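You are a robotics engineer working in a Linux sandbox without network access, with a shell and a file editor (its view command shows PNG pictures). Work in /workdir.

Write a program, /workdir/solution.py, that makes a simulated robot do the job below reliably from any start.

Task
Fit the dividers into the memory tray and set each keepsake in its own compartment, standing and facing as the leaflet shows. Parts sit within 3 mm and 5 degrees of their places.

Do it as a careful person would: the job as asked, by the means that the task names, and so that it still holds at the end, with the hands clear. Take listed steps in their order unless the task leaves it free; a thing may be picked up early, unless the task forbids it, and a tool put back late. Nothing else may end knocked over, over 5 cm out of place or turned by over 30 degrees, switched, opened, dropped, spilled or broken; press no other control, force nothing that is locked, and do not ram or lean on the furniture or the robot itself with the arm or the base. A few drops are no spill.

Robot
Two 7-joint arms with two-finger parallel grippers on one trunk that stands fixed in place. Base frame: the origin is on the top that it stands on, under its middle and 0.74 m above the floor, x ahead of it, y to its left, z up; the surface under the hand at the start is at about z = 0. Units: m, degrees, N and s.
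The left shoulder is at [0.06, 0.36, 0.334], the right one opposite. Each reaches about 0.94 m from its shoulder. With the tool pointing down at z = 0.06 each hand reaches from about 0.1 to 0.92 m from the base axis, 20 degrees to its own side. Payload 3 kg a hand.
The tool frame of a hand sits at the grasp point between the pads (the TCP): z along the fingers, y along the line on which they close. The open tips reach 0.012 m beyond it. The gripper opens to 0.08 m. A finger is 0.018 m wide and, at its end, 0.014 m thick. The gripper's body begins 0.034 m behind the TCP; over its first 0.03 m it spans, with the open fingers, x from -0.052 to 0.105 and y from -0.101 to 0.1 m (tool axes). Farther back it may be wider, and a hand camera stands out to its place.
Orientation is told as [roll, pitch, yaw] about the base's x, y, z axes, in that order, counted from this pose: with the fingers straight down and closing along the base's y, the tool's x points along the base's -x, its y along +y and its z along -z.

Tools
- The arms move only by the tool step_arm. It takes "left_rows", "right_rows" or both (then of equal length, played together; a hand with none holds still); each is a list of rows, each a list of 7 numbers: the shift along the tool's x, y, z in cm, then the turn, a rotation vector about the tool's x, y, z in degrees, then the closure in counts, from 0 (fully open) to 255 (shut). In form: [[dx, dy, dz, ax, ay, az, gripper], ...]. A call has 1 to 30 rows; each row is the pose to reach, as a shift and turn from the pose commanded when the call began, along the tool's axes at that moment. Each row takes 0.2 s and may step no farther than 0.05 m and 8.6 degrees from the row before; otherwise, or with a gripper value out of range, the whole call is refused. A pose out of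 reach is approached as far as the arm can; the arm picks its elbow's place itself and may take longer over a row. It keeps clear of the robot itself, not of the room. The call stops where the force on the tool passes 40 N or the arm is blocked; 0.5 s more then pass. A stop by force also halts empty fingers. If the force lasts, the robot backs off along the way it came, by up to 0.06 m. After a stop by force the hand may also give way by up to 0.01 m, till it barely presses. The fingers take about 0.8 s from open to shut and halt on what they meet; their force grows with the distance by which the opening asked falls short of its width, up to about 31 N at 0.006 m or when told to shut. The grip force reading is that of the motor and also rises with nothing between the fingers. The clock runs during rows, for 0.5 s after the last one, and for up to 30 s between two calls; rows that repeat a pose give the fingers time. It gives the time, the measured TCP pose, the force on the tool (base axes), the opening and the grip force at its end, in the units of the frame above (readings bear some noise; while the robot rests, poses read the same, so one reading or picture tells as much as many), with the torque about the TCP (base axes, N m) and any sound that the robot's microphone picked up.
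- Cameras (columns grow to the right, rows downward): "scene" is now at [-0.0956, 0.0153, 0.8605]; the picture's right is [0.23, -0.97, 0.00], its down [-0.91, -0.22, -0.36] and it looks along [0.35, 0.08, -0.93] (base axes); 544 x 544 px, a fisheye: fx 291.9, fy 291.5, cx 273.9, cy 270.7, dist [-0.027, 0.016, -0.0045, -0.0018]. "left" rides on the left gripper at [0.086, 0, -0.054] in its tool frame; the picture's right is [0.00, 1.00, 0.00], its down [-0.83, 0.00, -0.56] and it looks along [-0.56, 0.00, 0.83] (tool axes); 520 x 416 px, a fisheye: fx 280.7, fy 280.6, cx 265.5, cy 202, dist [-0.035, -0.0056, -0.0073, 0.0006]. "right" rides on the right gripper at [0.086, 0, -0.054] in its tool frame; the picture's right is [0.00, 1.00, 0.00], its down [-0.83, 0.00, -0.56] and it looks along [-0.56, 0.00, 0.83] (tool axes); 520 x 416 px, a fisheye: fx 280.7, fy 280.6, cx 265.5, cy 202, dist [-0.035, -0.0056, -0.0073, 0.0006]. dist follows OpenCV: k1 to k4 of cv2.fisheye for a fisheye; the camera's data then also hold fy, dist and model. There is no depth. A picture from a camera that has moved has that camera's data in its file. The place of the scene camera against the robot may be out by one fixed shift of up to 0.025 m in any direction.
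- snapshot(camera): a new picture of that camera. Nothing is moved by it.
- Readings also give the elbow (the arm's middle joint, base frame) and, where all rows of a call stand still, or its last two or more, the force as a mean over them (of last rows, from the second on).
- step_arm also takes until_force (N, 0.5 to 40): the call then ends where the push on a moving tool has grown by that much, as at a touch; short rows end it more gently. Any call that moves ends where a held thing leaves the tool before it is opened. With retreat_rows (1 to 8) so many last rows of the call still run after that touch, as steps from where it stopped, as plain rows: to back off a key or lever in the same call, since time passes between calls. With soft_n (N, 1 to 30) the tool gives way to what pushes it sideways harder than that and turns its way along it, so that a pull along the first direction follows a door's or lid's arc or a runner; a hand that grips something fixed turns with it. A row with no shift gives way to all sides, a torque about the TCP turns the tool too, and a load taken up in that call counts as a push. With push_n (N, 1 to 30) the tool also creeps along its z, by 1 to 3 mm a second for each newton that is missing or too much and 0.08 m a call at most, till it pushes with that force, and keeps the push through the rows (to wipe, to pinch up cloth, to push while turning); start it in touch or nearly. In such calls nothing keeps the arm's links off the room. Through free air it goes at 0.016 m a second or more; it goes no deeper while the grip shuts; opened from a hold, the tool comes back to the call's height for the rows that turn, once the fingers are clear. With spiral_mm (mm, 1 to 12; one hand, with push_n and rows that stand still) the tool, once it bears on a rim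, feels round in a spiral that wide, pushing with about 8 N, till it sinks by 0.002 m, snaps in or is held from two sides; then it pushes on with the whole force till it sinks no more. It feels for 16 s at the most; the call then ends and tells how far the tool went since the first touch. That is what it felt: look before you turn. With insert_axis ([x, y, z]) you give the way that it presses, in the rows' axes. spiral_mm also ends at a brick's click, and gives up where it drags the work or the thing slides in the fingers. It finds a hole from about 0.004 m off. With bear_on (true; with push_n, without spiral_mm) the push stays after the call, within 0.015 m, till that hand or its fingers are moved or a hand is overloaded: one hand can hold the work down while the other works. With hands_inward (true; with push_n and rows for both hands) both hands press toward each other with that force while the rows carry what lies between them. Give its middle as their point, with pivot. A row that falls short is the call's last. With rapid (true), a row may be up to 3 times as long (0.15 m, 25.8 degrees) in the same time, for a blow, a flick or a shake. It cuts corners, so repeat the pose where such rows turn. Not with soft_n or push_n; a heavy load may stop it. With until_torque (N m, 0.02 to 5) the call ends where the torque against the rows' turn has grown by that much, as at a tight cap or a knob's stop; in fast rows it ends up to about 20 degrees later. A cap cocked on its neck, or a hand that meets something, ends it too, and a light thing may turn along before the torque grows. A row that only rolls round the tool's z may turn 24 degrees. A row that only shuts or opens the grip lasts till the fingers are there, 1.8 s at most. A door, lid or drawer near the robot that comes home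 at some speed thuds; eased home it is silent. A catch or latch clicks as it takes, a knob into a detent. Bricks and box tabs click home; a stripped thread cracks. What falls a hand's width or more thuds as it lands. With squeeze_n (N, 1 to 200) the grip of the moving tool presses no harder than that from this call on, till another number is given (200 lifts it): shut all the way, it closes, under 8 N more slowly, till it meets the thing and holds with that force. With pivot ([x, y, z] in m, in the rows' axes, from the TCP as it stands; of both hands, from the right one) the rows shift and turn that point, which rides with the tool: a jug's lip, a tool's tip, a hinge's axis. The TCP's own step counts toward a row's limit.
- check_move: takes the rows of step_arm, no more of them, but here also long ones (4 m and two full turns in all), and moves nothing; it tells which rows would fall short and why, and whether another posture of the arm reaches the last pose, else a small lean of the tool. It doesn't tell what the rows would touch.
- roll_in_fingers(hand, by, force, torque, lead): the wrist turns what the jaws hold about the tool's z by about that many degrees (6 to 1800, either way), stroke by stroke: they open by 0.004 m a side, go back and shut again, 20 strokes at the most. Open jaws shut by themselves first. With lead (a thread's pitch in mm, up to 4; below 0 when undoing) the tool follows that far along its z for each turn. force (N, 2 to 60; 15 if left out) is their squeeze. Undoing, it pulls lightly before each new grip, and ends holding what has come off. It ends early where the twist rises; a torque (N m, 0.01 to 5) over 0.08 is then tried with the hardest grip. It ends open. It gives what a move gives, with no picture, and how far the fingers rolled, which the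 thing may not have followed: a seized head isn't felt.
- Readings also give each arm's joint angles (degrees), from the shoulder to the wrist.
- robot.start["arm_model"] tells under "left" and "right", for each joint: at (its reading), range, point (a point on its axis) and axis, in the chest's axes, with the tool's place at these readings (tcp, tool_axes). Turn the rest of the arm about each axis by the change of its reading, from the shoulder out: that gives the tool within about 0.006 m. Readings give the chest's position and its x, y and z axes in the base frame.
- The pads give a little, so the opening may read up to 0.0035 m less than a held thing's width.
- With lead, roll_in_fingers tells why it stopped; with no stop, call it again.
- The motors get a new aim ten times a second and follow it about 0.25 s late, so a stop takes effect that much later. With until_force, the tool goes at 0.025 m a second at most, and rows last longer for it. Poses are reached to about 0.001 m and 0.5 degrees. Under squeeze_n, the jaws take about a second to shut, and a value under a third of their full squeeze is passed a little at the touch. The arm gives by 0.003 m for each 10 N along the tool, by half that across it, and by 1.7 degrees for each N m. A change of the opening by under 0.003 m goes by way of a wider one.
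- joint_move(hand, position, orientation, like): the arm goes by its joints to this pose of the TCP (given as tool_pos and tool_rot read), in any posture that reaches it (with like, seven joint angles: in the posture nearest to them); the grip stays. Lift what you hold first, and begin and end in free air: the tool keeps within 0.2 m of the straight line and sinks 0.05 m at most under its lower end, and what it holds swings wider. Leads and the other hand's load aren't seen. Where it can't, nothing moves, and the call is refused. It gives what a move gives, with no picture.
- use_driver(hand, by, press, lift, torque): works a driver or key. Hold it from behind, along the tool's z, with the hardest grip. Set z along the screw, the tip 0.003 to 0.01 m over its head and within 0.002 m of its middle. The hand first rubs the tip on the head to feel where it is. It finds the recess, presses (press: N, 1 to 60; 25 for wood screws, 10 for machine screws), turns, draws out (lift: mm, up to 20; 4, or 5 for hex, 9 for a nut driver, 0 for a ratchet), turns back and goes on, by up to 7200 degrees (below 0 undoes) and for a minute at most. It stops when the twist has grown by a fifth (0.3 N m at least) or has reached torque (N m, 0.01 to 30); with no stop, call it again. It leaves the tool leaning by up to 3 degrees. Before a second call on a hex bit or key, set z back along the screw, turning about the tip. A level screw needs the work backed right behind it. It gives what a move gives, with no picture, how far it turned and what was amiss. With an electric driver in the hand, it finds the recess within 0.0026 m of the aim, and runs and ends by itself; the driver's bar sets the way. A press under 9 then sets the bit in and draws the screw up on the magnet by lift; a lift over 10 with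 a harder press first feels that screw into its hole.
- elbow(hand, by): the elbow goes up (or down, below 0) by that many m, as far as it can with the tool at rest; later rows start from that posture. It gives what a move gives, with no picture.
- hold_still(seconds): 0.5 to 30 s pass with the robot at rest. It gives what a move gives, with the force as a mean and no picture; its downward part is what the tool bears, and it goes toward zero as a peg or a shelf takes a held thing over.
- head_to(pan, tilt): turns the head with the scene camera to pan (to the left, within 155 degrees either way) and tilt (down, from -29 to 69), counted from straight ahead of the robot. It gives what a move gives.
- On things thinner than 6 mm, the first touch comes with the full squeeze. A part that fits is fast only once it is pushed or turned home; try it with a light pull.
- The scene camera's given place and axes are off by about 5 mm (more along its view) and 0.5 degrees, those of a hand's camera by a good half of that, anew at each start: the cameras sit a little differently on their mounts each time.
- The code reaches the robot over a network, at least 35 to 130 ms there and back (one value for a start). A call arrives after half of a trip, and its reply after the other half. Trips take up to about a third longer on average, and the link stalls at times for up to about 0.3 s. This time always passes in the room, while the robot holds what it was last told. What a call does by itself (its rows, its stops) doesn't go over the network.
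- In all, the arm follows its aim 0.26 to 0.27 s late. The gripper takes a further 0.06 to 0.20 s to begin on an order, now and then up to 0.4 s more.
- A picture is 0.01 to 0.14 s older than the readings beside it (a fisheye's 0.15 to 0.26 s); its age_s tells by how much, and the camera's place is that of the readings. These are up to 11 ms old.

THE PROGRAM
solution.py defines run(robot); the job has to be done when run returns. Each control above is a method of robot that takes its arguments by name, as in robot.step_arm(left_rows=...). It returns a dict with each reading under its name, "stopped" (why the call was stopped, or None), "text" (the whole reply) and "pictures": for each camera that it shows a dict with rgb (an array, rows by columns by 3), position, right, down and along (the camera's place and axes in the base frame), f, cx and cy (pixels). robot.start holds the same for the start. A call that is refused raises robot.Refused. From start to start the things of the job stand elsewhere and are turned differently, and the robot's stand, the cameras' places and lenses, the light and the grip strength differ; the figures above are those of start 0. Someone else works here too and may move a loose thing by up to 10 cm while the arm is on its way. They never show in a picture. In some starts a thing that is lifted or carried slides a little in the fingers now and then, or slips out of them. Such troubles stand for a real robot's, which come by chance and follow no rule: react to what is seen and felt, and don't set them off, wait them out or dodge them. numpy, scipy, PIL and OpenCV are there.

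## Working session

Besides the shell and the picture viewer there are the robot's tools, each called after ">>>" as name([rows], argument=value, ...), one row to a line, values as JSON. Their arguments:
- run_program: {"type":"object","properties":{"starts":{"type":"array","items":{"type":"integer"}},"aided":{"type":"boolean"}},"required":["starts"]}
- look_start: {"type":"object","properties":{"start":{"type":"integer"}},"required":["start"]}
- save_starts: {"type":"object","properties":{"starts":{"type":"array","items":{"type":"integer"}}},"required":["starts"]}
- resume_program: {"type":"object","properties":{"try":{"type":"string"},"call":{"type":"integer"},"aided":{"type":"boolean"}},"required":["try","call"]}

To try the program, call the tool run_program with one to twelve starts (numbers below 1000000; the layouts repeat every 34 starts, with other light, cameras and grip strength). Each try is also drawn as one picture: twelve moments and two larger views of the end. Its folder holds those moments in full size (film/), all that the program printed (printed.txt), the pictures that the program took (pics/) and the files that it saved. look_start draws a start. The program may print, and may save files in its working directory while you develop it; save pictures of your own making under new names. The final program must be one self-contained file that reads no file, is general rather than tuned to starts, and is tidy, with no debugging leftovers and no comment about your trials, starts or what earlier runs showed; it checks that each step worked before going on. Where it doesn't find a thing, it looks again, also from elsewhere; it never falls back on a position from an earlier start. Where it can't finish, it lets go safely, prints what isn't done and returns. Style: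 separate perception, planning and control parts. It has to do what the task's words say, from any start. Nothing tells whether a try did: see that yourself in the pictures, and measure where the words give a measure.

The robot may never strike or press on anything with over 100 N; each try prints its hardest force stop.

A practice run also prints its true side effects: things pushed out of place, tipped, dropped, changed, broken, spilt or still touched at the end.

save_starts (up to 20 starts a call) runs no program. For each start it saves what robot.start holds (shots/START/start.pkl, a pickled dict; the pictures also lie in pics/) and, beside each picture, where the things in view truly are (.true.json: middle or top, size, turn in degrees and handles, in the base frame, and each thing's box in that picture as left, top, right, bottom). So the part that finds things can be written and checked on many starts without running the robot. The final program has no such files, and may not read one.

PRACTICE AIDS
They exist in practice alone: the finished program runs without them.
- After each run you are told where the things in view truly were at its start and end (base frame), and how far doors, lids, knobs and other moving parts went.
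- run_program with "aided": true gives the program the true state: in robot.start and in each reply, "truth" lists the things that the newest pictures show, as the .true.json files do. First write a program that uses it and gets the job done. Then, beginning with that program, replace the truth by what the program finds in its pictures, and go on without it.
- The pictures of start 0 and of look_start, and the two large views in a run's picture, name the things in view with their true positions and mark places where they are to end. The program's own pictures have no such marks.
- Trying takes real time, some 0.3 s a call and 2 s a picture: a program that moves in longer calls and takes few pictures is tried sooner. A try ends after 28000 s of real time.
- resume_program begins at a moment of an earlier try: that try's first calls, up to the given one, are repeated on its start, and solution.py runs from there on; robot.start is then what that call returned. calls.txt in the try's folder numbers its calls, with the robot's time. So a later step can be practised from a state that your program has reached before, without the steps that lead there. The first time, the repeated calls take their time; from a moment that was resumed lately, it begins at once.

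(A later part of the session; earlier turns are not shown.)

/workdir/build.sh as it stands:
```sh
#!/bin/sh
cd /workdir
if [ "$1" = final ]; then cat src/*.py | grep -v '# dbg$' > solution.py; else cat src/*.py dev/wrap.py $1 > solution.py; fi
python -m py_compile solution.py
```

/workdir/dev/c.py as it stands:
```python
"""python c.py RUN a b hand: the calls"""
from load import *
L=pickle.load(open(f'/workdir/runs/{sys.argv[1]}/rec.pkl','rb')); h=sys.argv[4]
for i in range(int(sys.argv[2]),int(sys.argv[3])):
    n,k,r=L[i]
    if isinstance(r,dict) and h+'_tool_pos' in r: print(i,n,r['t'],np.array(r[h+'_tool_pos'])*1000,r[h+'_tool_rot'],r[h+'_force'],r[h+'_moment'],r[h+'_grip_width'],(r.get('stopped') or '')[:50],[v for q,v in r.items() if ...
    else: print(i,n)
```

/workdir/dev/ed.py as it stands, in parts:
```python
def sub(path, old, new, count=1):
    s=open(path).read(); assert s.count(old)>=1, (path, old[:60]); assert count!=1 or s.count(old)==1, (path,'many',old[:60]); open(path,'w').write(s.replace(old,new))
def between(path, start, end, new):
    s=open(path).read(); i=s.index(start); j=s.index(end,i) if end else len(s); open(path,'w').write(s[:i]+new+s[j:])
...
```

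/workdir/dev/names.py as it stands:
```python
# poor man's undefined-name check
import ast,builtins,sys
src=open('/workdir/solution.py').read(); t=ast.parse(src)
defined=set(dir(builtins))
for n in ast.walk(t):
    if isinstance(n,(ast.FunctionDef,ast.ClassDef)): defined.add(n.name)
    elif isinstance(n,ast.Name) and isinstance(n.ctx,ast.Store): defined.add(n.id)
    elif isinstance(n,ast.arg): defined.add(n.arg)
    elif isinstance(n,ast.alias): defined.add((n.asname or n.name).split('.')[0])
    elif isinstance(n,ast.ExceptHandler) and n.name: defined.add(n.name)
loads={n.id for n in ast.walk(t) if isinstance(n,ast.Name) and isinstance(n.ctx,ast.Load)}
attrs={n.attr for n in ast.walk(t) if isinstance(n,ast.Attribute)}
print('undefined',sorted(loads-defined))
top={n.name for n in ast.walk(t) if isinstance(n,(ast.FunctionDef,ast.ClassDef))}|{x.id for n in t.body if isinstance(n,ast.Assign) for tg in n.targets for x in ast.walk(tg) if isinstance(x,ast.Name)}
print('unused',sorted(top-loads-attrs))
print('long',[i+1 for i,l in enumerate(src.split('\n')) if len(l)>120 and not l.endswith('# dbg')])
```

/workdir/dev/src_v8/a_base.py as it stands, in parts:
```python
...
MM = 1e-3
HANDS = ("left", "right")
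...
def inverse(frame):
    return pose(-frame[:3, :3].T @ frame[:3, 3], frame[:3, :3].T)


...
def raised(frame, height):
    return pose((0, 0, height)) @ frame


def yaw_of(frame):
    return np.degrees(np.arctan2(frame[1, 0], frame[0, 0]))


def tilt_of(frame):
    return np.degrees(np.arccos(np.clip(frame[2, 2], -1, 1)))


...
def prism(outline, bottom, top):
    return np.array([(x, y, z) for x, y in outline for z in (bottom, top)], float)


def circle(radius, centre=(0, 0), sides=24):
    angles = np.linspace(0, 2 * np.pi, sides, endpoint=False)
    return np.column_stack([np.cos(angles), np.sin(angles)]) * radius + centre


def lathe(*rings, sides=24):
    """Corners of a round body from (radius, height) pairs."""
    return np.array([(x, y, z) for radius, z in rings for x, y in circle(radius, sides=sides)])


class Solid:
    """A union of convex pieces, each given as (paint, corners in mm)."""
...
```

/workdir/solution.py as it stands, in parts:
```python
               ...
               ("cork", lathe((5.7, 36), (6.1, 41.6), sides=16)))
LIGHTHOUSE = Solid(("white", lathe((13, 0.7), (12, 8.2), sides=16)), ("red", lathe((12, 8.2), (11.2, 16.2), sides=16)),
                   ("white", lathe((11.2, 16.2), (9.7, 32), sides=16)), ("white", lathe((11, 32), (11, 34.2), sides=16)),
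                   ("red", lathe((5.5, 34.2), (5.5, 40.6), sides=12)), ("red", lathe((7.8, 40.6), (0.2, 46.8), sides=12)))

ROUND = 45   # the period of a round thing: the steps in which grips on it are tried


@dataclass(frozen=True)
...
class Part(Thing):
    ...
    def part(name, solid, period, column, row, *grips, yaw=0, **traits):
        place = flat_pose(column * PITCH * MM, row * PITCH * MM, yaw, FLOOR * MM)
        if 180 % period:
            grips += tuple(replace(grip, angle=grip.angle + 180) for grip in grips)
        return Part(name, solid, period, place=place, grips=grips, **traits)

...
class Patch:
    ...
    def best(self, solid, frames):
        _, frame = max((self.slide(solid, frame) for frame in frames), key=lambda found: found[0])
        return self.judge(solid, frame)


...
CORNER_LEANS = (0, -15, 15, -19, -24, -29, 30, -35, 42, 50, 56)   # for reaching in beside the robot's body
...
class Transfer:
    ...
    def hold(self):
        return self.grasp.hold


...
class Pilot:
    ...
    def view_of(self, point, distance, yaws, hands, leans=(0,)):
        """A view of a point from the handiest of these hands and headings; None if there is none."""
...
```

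```bash
cd /workdir/dev && python c.py 030_start183 268 277 left | cut -c1-170; cd ..; grep -hE "^\[[0-9]+\] (long|short) divider (left|right) \S+ True" runs/03*/notes.txt | sed -E 's/^\[[0-9]+\] (long|short) divider \S+ \S+ True 4 \[ *(\S+) +\S+ +(\S+) *\] ([0-9]+).*/\1 \2 \3 \4/' | sort | uniq -c | sort -rn
```

```text
268 snapshot
269 step_arm 462.8 [300.4 596.9  50.7] [-0.1, 0.0, -111.7] [0.2, 0.3, -0.5] [-0.01, 0.0, 0.0] 0.0201  []
270 step_arm 464.5 [300.4 597.4  28.4] [-0.1, 0.0, -111.7] [-0.2, -0.4, -0.1] [-0.01, -0.02, -0.01] 0.0201  []
271 step_arm 465.5 [300.4 597.3  28.3] [-0.1, 0.0, -111.7] [-0.3, 0.2, -0.4] [-0.01, 0.02, 0.02] 0.0035  []
272 step_arm 467.1 [300.4 596.9  51.2] [-0.1, 0.0, -111.7] [-0.5, 0.3, -0.2] [0.0, -0.04, -0.03] 0.0035  []
273 step_arm 468.6 [301.1 597.  103.9] [-0.1, -0.1, -111.2] [0.2, -0.2, -0.7] [-0.01, -0.01, 0.04] 0.0028  []
274 joint_move 470.5 [416.  416.9 105.9] [-0.6, 0.0, -145.3] [0.7, -0.1, 0.5] [-0.02, -0.03, 0.0] 0.0003 stopped (left hand): the held thing left the tool; []
275 hold_still 471.6 [416.2 418.  106. ] [-0.6, 0.0, -145.1] [0.2, -0.5, -0.6] [0.01, 0.0, 0.01] 0.0003  []
276 joint_move 474.2 [527.9 398.8 393.4] [0.2, 1.7, -72.3] [-0.2, -0.1, -0.3] [-0.02, -0.03, 0.02] 0.0003  []
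     39 short -8. 23. 0
     37 long 0. 23. 0
     13 short -62. 23. 0
     12 short -64. 23. 15
      9 short -66. 23. 30
      4 long -40. 23. 0
      3 long 95. 23. 15
      2 long 40. 23. 0
      1 long 0. 23. 6
      1 long -98. 23. 30
      1 long -95. 23. 15
```

```bash
cd /workdir && ./build.sh final && python dev/names.py; awk 'length>120 && !/# dbg$/ {print FILENAME":"FNR": "$0}' src/*.py
```

```text
undefined []
unused ['__gt__', '__init__', 'run']
long [306, 307, 426, 873, 962, 1462, 1499, 1502, 2105, 2458, 2508]
src/b_kit.py:109:                    ("white", lathe((11.2, 16.2), (9.7, 32), sides=16)), ("white", lathe((11, 32), (11, 34.2), sides=16)),
src/b_kit.py:110:                    ("red", lathe((5.5, 34.2), (5.5, 40.6), sides=12)), ("red", lathe((7.8, 40.6), (0.2, 46.8), sides=12)))
src/b_robot.py:21:               ("hidden", np.vstack([prism(circle(20, (0, 0), 8), 111, 112), prism(circle(28, (-150, 0), 8), 780, 781)])),
src/c_perception.py:337:         tried = np.vstack([best, best[np.arange(500) % len(best)] + scale * random.normal(size=(500, 6)) * (spread > 0)])
src/c_perception.py:426:     frames[:, :3, 3] += random.uniform(-0.018, 0.03, (count, 1)) * sight / sight[2] + random.normal(0, 0.005, (count, 3))
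src/d_planning.py:193:     return [inverse(part.pose) @ raised(tool, -depth) for depth in np.unique(np.minimum(np.array(depths) * MM, deepest))]
src/d_planning.py:230:                 new_lean = np.clip(np.degrees(np.arctan2(hold[2, 0], -hold[2, 2])), min(CORNER_LEANS), max(CORNER_LEANS))
src/d_planning.py:233:                 cost = 3 * flaw + off_middle / 0.008 + max(abs(lean), abs(new_lean)) / 15 + max(tilt_of(rest) - 10, 0) / 4
src/f_task.py:65:         views = [self.pilot.view_of(spot[:3, 3], 0.18 + part.solid.radius / 2, heading + np.array([-40, -20, 0, 20, 40]),
src/f_task.py:433:     """Picks a fallen divider up across its width. To be fitted it must be held by its faces, so the other hand takes it."""
src/f_task.py:487:         """Brings the fingertips over a part's top, so many mm from its middle; gives the hand, its hold and its stop."""
```

```bash
cd /workdir && cat src/a_base.py src/b_robot.py
```

```text
"""Fits the dividers into the memory tray and sets each keepsake in its compartment.

Parts of this file:
  geometry    poses and solids
  the kit     shapes of the things, and where the leaflet wants them
  perception  cameras, finding things, fitting their shapes to pictures
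  planning    arm postures, clearance, paths, choice of hand and grip
  control     guarded motions of the robot
  the job     the steps in the leaflet's order, each checked before the next

Lengths are in metres (in millimetres where shapes are written down), angles in degrees,
poses are 4 x 4 matrices in the base frame.
"""
from dataclasses import dataclass, field, replace
from functools import cached_property
from itertools import chain, product

import cv2
import numpy as np
from scipy import ndimage
from scipy.optimize import least_squares, linear_sum_assignment
from scipy.sparse.csgraph import dijkstra
from scipy.spatial import ConvexHull
from scipy.spatial.transform import Rotation

MM = 1e-3
HANDS = ("left", "right")


# ======================================================================================
# Geometry
# ======================================================================================

def turn(axis, degrees):
    """Rotation matrices about "x", "y" or "z", one for each angle."""
    k = "xyz".index(axis)
    i, j = (k + 1) % 3, (k + 2) % 3
    angle = np.radians(degrees)
    matrix = np.zeros(np.shape(angle) + (3, 3))
    matrix[..., k, k] = 1
    matrix[..., i, i] = matrix[..., j, j] = np.cos(angle)
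    matrix[..., j, i] = np.sin(angle)
    matrix[..., i, j] = -np.sin(angle)
    return matrix


def pose(position=(0, 0, 0), rotation=None):
    matrix = np.eye(4)
    matrix[:3, 3] = position
    if rotation is not None:
        matrix[:3, :3] = rotation
    return matrix


def flat_pose(x, y, yaw=0.0, z=0.0):
    return pose((x, y, z), turn("z", yaw))


def twist(vector):
    """The pose of a shift (m) and a rotation vector (rad)."""
    return pose(vector[:3], Rotation.from_rotvec(vector[3:]).as_matrix())


def inverse(frame):
    return pose(-frame[:3, :3].T @ frame[:3, 3], frame[:3, :3].T)


def apply(frame, points):
    return np.asarray(points) @ frame[:3, :3].T + frame[:3, 3]


def raised(frame, height):
    return pose((0, 0, height)) @ frame


def yaw_of(frame):
    return np.degrees(np.arctan2(frame[1, 0], frame[0, 0]))


def tilt_of(frame):
    return np.degrees(np.arccos(np.clip(frame[2, 2], -1, 1)))


def rotation_vector(matrix):
    return Rotation.from_matrix(matrix[:3, :3]).as_rotvec(degrees=True)


def difference(a, b):
    """Distance and angle between two poses."""
    return np.linalg.norm(a[:3, 3] - b[:3, 3]), np.linalg.norm(rotation_vector(inverse(a) @ b))


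def wrap(angle, period=360.0):
    return (angle + period / 2) % period - period / 2


def unit(vector):
    return vector / (np.linalg.norm(vector, axis=-1, keepdims=True) + 1e-12)


def box(x, y, z):
    """Corners of a box from its ranges along the three axes."""
    return np.array(list(product(x, y, z)), float)


def prism(outline, bottom, top):
    return np.array([(x, y, z) for x, y in outline for z in (bottom, top)], float)


def circle(radius, centre=(0, 0), sides=24):
    angles = np.linspace(0, 2 * np.pi, sides, endpoint=False)
    return np.column_stack([np.cos(angles), np.sin(angles)]) * radius + centre


def lathe(*rings, sides=24):
    """Corners of a round body from (radius, height) pairs."""
    return np.array([(x, y, z) for radius, z in rings for x, y in circle(radius, sides=sides)])


class Solid:
    """A union of convex pieces, each given as (paint, corners in mm)."""

    def __init__(self, *pieces, spacing=1.5):
        planes, paints, starts, points, tangents = [], [], [], [], []
        for paint, corners in pieces:
            hull = ConvexHull(corners * MM)
            _, first, face_of = np.unique(hull.equations.round(6), axis=0,
                                          return_index=True, return_inverse=True)
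            starts.append(len(planes))
            planes.extend(hull.equations[first])
            paints.extend([PAINT_NAMES.index(paint)] * len(first))
            for facet, k in product(range(len(hull.simplices)), range(3)):
                if face_of[facet] < face_of[hull.neighbors[facet, k]]:
                    a, b = hull.points[np.delete(hull.simplices[facet], k)]
                    count = int(round(np.linalg.norm(b - a) / (spacing * MM)))
                    points.extend(a + (b - a) * (i + 0.5) / count for i in range(count))
                    tangents.extend([unit(b - a)] * count)
        self.planes, self.paints, self.starts = np.array(planes), np.array(paints), np.array(starts)
        self.piece_of = np.searchsorted(self.starts, np.arange(len(planes)), side="right") - 1
        _, distinct = np.unique((np.array(points) / (0.4 * MM)).round(), axis=0, return_index=True)
        self.edge_points = np.array(points)[distinct]
        self.edge_tangents = np.array(tangents)[distinct]
        corners = np.vstack([corners for _, corners in pieces]) * MM
        self.corners = corners[ConvexHull(corners).vertices]
        self.low, self.high = corners.min(0), corners.max(0)
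        self.centre = (self.low + self.high) / 2
        self.radius = np.linalg.norm(corners - self.centre, axis=1).max()
        self.grain = min(self.radius / 18, (self.high - self.low).min() / 2.5)   # a step that resolves its shape
        self.reach = np.linalg.norm(corners, axis=1).max()
        self.is_long = self.radius > 0.08

    def cast(self, origin, rays):
        """Distance to the first face that each ray meets (inf for none), and that face."""
        depth, face = np.full(len(rays), np.inf), np.zeros(len(rays), int)
        offset = self.centre - origin
        near = np.flatnonzero(offset @ offset - (rays @ offset) ** 2 < self.radius ** 2)
        if len(near):
            slope = rays[near] @ self.planes[:, :3].T
            slope[np.abs(slope) < 1e-9] = 1e-9
            reach = -(self.planes[:, :3] @ origin + self.planes[:, 3]) / slope
            entries = np.where(slope < 0, reach, -np.inf)
            enter = np.maximum.reduceat(entries, self.starts, axis=1)
            leave = np.minimum.reduceat(np.where(slope > 0, reach, np.inf), self.starts, axis=1)
            enter[(enter > leave) | (enter < 0)] = np.inf
            piece = enter.argmin(axis=1)
            depth[near] = enter.min(axis=1)
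            face[near] = np.where(self.piece_of == piece[:, None], entries, -np.inf).argmax(axis=1)
        return depth, face

    @cached_property
    def surface(self):
        """Points strewn thickly over the surface, and the face of each."""
        random, points, faces = np.random.default_rng(0), [], []
        while len(points) < 4000:
            origin = self.centre + 10 * self.radius * unit(random.normal(size=3))
            rays = unit(random.uniform(self.low, self.high, (40, 3)) - origin)
            depth, face = self.cast(origin, rays)
            hit = np.isfinite(depth)
            points.extend(origin + rays[hit] * depth[hit, None])
            faces.extend(face[hit])
        return np.array(points), np.array(faces)

    @cached_property
    def skin(self):
        """A few of the surface's points, spread evenly, and the face of each."""
        (points, faces), chosen, gaps = self.surface, [0], np.inf
        for _ in range(299):
            gaps = np.minimum(gaps, np.linalg.norm(points - points[chosen[-1]], axis=1))
            chosen.append(gaps.argmax())
        return points[chosen], faces[chosen]

    def distance(self, points):
        """About how far the points are from the solid; below 0 inside."""
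        heights = points @ self.planes[:, :3].T + self.planes[:, 3]
        return np.maximum.reduceat(heights, self.starts, axis=-1).min(axis=-1)




# ======================================================================================
# The robot's body
# ======================================================================================

SHOULDER = np.array([0.06, -0.36, 0.334])   # of the right arm; the left one is its mirror image
UPPER_ARM, FOREARM, WRIST_TO_TCP = np.array([[0.0825, 0, 0.316], [-0.0825, 0, 0.384], [-0.088, 0, 0.207]])
MIRROR = {"left": np.diag([1.0, -1, 1, 1]), "right": np.eye(4)}
JOINT_LOW = np.array([-164, -99, -164, 6, -164, -33, -209])
JOINT_HIGH = np.array([164, 99, 164, 174, 164, 179, 119])
PARKED = np.array([0.0, -30, 0, 90, 0, 120, 0])
TURNED_IN = np.array([80.0, -8, -50, 55, 0, 130, 0])   # the shoulder's narrow side is then toward the other arm
DOWN = pose(rotation=np.diag([-1.0, 1, -1]))   # the tool's axes at roll, pitch and yaw 0
TIP = 0.012                                    # the fingertips' reach beyond the TCP
FULL_OPENING = 0.08
PAD_WIDTH = 18                                 # mm

STAND = Solid(("hidden", lathe((51, 0), (51, 43))), ("hidden", box((-46, 33), (-30, 30), (43, 93))),
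              ("hidden", box((-105, 73), (-26, 26), (93, 111))),
              ("hidden", np.vstack([prism(circle(20, (0, 0), 8), 111, 112), prism(circle(28, (-150, 0), 8), 780, 781)])),
              *(("hidden", prism([(x, side * 360 + s * y) for x, y in ((-95, 55), (-40, 95), (90, 95), (135, 40))
                                  for s in (-1, 1)], 0, 25)) for side in (-1, 1)),
              *(("hidden", prism(circle(68, (60, side * 360), 12), 25, 140)) for side in (-1, 1)), spacing=6)
FINGERS = {side: Solid(("hidden", box((-9, 9), (0, 14 * side), (-10, 12))),
                       ("hidden", np.vstack([box((-9, 9), (5 * side, 14 * side), (-10,)),
                                             box((-11, 11), (13 * side, 26 * side), (-26, -34))])))
           for side in (-1, 1)}
PALM = Solid(("hidden", box((-24, 24), (-101, 101), (-34, -95))),
             ("hidden", box((-53, -24), (-24, 24), (-45, -85))),
             *(("hidden", np.array([(x, y, z) for x, z in outline for y in (-half, half)], float))
               for half, outline in ((15, [(93, -49), (108, -69), (88, -85), (71, -65)]),
                                     (8, [(24, -90), (24, -104), (80, -70), (85, -80)]))), spacing=4)

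# Balls that cover each link, from the foot to the hand: x, y, z and radius in the link's frame, mm.
LINK_BALLS = [np.array(balls) * MM for balls in (
    [(0, 0, -300, 75), (-75, 0, -290, 95), (0, 0, -240, 68), (0, 0, -175, 62), (0, 0, -110, 64)],
    [(0, -55, 0, 66), (0, 55, 0, 66)],
    [(0, 0, 100, 64), (0, 0, 175, 60), (20, 0, 250, 62), (82, -50, 316, 62), (82, 50, 316, 62)],
    [(-65, 0, 70, 62), (-82, 0, 150, 58)],
    [(0, 0, -170, 62), (0, -65, -90, 45), (0, 65, -90, 45), (0, -65, 0, 58), (0, 65, 0, 58)],
    [(-10, 0, 0, 58), (-88, 0, -30, 55), (-88, 0, 30, 50)],
    [(0, 0, -130, 48), (0, -65, -130, 30), (0, 65, -130, 30), (45, 0, -85, 20), (85, 0, -62, 30),
     (-33, 0, -66, 27), *((0, y, -62, 30) for y in (-78, -39, 0, 39, 78)), (0, -30, -18, 20), (0, 30, -18, 20)])]
BALL_LINK = np.concatenate([[link] * len(balls) for link, balls in enumerate(LINK_BALLS)])
BALL_RADIUS = np.vstack(LINK_BALLS)[:, 3]
WRIST_LINK = 4
GRIPPER_BALLS = 10   # the last so many cover what PALM and FINGERS describe more closely

# The robot keeps these balls round the gripper at least so far from the axis of either arm's column.
ENVELOPE = np.array([(x, side * y, z, radius) for side in (-1, 1) for x, y, z, radius in (
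    (0, 82, -46, 26), (0, 86, -95, 22), (-35, 10, -82, 23), (-40, 13, -48, 17), (106, 11, -67, 7),
    (13, 39, 7, 9), (-13, 39, 7, 9))]) * MM
COLUMN_RADIUS = 0.1


def link_frames(hand, joints):
    """The frames of the links that carry balls, the tool last, for one posture or many."""
    q = np.moveaxis(np.asarray(joints, float), -1, 0)
    upper = turn("z", q[0]) @ turn("y", q[1]) @ turn("z", q[2])
    fore = upper @ turn("y", q[3])
    rolled = fore @ turn("z", q[4])
    bent = rolled @ turn("y", q[5])
    elbow = SHOULDER + upper @ UPPER_ARM
    wrist = elbow + fore @ FOREARM
    links = [(np.eye(3), SHOULDER), (turn("z", q[0]), SHOULDER), (upper, SHOULDER), (fore, elbow),
             (rolled, wrist), (bent, wrist), (bent @ turn("z", q[6]), wrist + bent @ WRIST_TO_TCP)]
    frames = np.tile(np.eye(4), (len(links), *q.shape[1:], 1, 1))
    for frame, (axes, origin) in zip(frames, links):
        frame[..., :3, :3], frame[..., :3, 3] = axes, origin
    return MIRROR[hand] @ frames @ MIRROR[hand]


def tool_at(hand, joints):
    return link_frames(hand, joints)[-1]


def carried(frames, points):
    """The points, given in each of the frames, in the base frame."""
    return points @ np.swapaxes(frames[..., :3, :3], -1, -2) + frames[..., None, :3, 3]


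def ball_centres(frames):
    return np.concatenate([carried(frame, balls[:, :3]) for frame, balls in zip(frames, LINK_BALLS)], axis=-2)


def apart(hand, one, another):
    """The most that any bit of an arm is apart in two postures."""
    return np.linalg.norm(np.subtract(*ball_centres(link_frames(hand, [one, another]))), axis=1).max()


def body_balls(joints, looking=None):
    """Centres and radii of balls that cover both arms, but for the hand that is looking."""
    return np.vstack([np.column_stack([ball_centres(link_frames(hand, joints[hand])), BALL_RADIUS + 0.012])
                      [(BALL_LINK < 5) | (hand != looking)] for hand in HANDS])


def column_gap(tools):
    """How much nearer to the arms' columns the robot will let the gripper come, for one pose or many."""
    x, y, z = np.moveaxis(carried(tools, ENVELOPE[:, :3]), -1, 0)
    offsets = x - SHOULDER[0], np.abs(y) + SHOULDER[1], np.maximum(z - SHOULDER[2] + COLUMN_RADIUS, 0)
    return (np.linalg.norm(offsets, axis=0) - ENVELOPE[:, 3]).min(axis=-1) - COLUMN_RADIUS


def wrist_gap(joints):
    """How far the wrist is from the singular postures (below 0) that the robot won't pass by its joints."""
    return 0.02 * (np.hypot((np.abs(joints[..., 4]) - 92) / 38, (joints[..., 5] + 11) / 16) - 1)


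def postures(hand, tool, margin=4.0):
    """Joint angles that put the tool at this pose, sampled over the last joint."""
    tool = MIRROR[hand] @ tool @ MIRROR[hand]
    q7, branch = np.array(list(product(np.arange(JOINT_LOW[6], JOINT_HIGH[6], 2.0), (-1, 1)))).T
    bent = tool[:3, :3] @ turn("z", -q7)
    wrist = tool[:3, 3] - SHOULDER - bent @ WRIST_TO_TCP
    upper, fore = np.linalg.norm([UPPER_ARM, FOREARM], axis=1)
    straight = np.arctan2(UPPER_ARM[0], UPPER_ARM[2]) - np.arctan2(FOREARM[0], FOREARM[2])
    with np.errstate(invalid="ignore"):
        q4 = np.degrees(straight + np.arccos(((wrist ** 2).sum(axis=1) - upper ** 2 - fore ** 2)
                                             / (2 * upper * fore)))
        from_fore = turn("y", -q4) @ UPPER_ARM + FOREARM
        from_bent = np.einsum("nji,nj->ni", bent, wrist)
        spread = np.arccos(from_fore[:, 2] / np.hypot(from_bent[:, 0], from_bent[:, 2]))
    q6 = wrap(np.degrees(branch * spread - np.arctan2(from_bent[:, 0], from_bent[:, 2])) - 90) + 90
    unrolled = np.einsum("nij,nj->ni", turn("y", q6), from_bent)
    q5 = wrap(np.degrees(np.arctan2(0, from_fore[:, 0]) - np.arctan2(unrolled[:, 1], unrolled[:, 0])))
    arm = bent @ turn("y", -q6) @ turn("z", -q5) @ turn("y", -q4)
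    q1, q3 = np.degrees(np.arctan2([arm[:, 1, 2], arm[:, 2, 1]], [arm[:, 0, 2], -arm[:, 2, 0]]))
    q2 = np.degrees(np.arccos(np.clip(arm[:, 2, 2], -1, 1)))
    joints = np.vstack([np.column_stack([*shoulder, q4, q5, q6, q7])
                        for shoulder in ((q1, q2, q3), (wrap(q1 + 180), -q2, wrap(q3 + 180)))])
    return joints[np.all((joints > JOINT_LOW + margin) & (joints < JOINT_HIGH - margin), axis=1)]
```

```bash
cd /workdir/dev && python - <<'EOF'
from ed import *
sub(A,"""  the kit     shapes of the things, and where the leaflet wants them
""","""  the kit     shapes of the things, and where the leaflet wants them
  the body    the robot's own shape and kinematics
""")
between(K,"LIGHTHOUSE = Solid(","\nROUND = 45",'''LIGHTHOUSE = Solid(("white", lathe((13, 0.7), (12, 8.2), sides=16)),
                   ("red", lathe((12, 8.2), (11.2, 16.2), sides=16)),
                   ("white", lathe((11.2, 16.2), (9.7, 32), sides=16)),
                   ("white", lathe((11, 32), (11, 34.2), sides=16)),
                   ("red", lathe((5.5, 34.2), (5.5, 40.6), sides=12)),
                   ("red", lathe((7.8, 40.6), (0.2, 46.8), sides=12)))
''')
sub(R,"""              ("hidden", np.vstack([prism(circle(20, (0, 0), 8), 111, 112), prism(circle(28, (-150, 0), 8), 780, 781)])),
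""","""              ("hidden", np.vstack([prism(circle(20, (0, 0), 8), 111, 112),
                                    prism(circle(28, (-150, 0), 8), 780, 781)])),
""")
sub(P,"""        tried = np.vstack([best, best[np.arange(500) % len(best)] + scale * random.normal(size=(500, 6)) * (spread > 0)])
""","""        steps = scale * random.normal(size=(500, 6)) * (spread > 0)
        tried = np.vstack([best, best[np.arange(len(steps)) % len(best)] + steps])
""")
sub(P,"""    frames[:, :3, 3] += random.uniform(-0.018, 0.03, (count, 1)) * sight / sight[2] + random.normal(0, 0.005, (count, 3))
""","""    frames[:, :3, 3] += random.uniform(-0.018, 0.03, (count, 1)) * sight / sight[2]
    frames[:, :3, 3] += random.normal(0, 0.005, (count, 3))
""")
sub(L,"""    return [inverse(part.pose) @ raised(tool, -depth) for depth in np.unique(np.minimum(np.array(depths) * MM, deepest))]
""","""    depths = np.unique(np.minimum(np.array(depths) * MM, deepest))
    return [inverse(part.pose) @ raised(tool, -depth) for depth in depths]
""")
sub(L,"""                new_lean = np.clip(np.degrees(np.arctan2(hold[2, 0], -hold[2, 2])), min(CORNER_LEANS), max(CORNER_LEANS))
""","""                new_lean = np.degrees(np.arctan2(hold[2, 0], -hold[2, 2])).clip(min(CORNER_LEANS), max(CORNER_LEANS))
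""")
sub(L,"""                cost = 3 * flaw + off_middle / 0.008 + max(abs(lean), abs(new_lean)) / 15 + max(tilt_of(rest) - 10, 0) / 4
""","""                cost = 3 * flaw + off_middle / 0.008 + max(abs(lean), abs(new_lean)) / 15
                cost += max(tilt_of(rest) - 10, 0) / 4
""")
sub(T,"""        views = [self.pilot.view_of(spot[:3, 3], 0.18 + part.solid.radius / 2, heading + np.array([-40, -20, 0, 20, 40]),
                                    HANDS, (0, 10, 25)) for heading in yaw_of(spot) + np.array([-90, 0, 90])]
""","""        distance = 0.18 + part.solid.radius / 2
        views = [self.pilot.view_of(spot[:3, 3], distance, heading + np.arange(-40, 41, 20), HANDS, (0, 10, 25))
                 for heading in yaw_of(spot) + np.array([-90, 0, 90])]
""")
sub(T,'''    """Picks a fallen divider up across its width. To be fitted it must be held by its faces, so the other hand takes it."""''',
'''    """Picks a fallen divider up across its width; the other hand then takes it by its faces, to fit it."""''')
sub(T,'''"""Brings the fingertips over a part's top, so many mm from its middle; gives the hand, its hold and its stop."""''',
'''"""Brings the fingertips over a part's top, so many mm from its middle; gives the hand, hold and stop."""''')
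EOF
cd /workdir; tail -c 60 src/a_base.py | od -c | tail -3; ./build.sh final && python dev/names.py; grep -nE -B3 -A3 "^# =====" solution.py | grep -c . ; python - <<'EOF'
import re
s=open('/workdir/solution.py').read()
print([s[:m.start()].count('\n')+1 for m in re.finditer(r'\n\n\n\n',s)])
print([s[:m.start()].count('\n')+1 for m in re.finditer(r'[^\n=]\n\n?# =====',s) if not s[:m.start()+1].split('\n')[-1].startswith('#')])
EOF
./build.sh
```

```text
0000040   t   s   ,       a   x   i   s   =   -   1   )   .   m   i   n
0000060   (   a   x   i   s   =   -   1   )  \n  \n  \n
0000074
undefined []
unused ['__gt__', '__init__', 'run']
long []
69
[]
[542]
```

```bash
cd /workdir && printf '\n\n' | cat - src/c_perception.py > /tmp/c.py && head -c 200 src/c_perception.py | od -c | head -2; tail -c 20 src/b_robot.py | od -c; ./build.sh final; sed -n 538,548p solution.py | cut -c1-80
```

```text
0000000   #       =   =   =   =   =   =   =   =   =   =   =   =   =   =
0000020   =   =   =   =   =   =   =   =   =   =   =   =   =   =   =   =
0000000   -       m   a   r   g   i   n   )   ,       a   x   i   s   =
0000020   1   )   ]  \n
0000024
    q1, q3 = np.degrees(np.arctan2([arm[:, 1, 2], arm[:, 2, 1]], [arm[:, 0, 2], 
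    q2 = np.degrees(np.arccos(np.clip(arm[:, 2, 2], -1, 1)))
    joints = np.vstack([np.column_stack([*shoulder, q4, q5, q6, q7])
                        for shoulder in ((q1, q2, q3), (wrap(q1 + 180), -q2, wra
    return joints[np.all((joints > JOINT_LOW + margin) & (joints < JOINT_HIGH - 
# ==============================================================================
# Perception
# ==============================================================================

CAMERA_PLACE = np.array([0.086, 0.0, -0.054])   # of a hand camera, in the tool 
CAMERA_AXIS = np.array([-0.56, 0.0, 0.83])
```

```bash
cd /workdir && cp /tmp/c.py src/c_perception.py && ./build.sh
```

```text
(no output)
```

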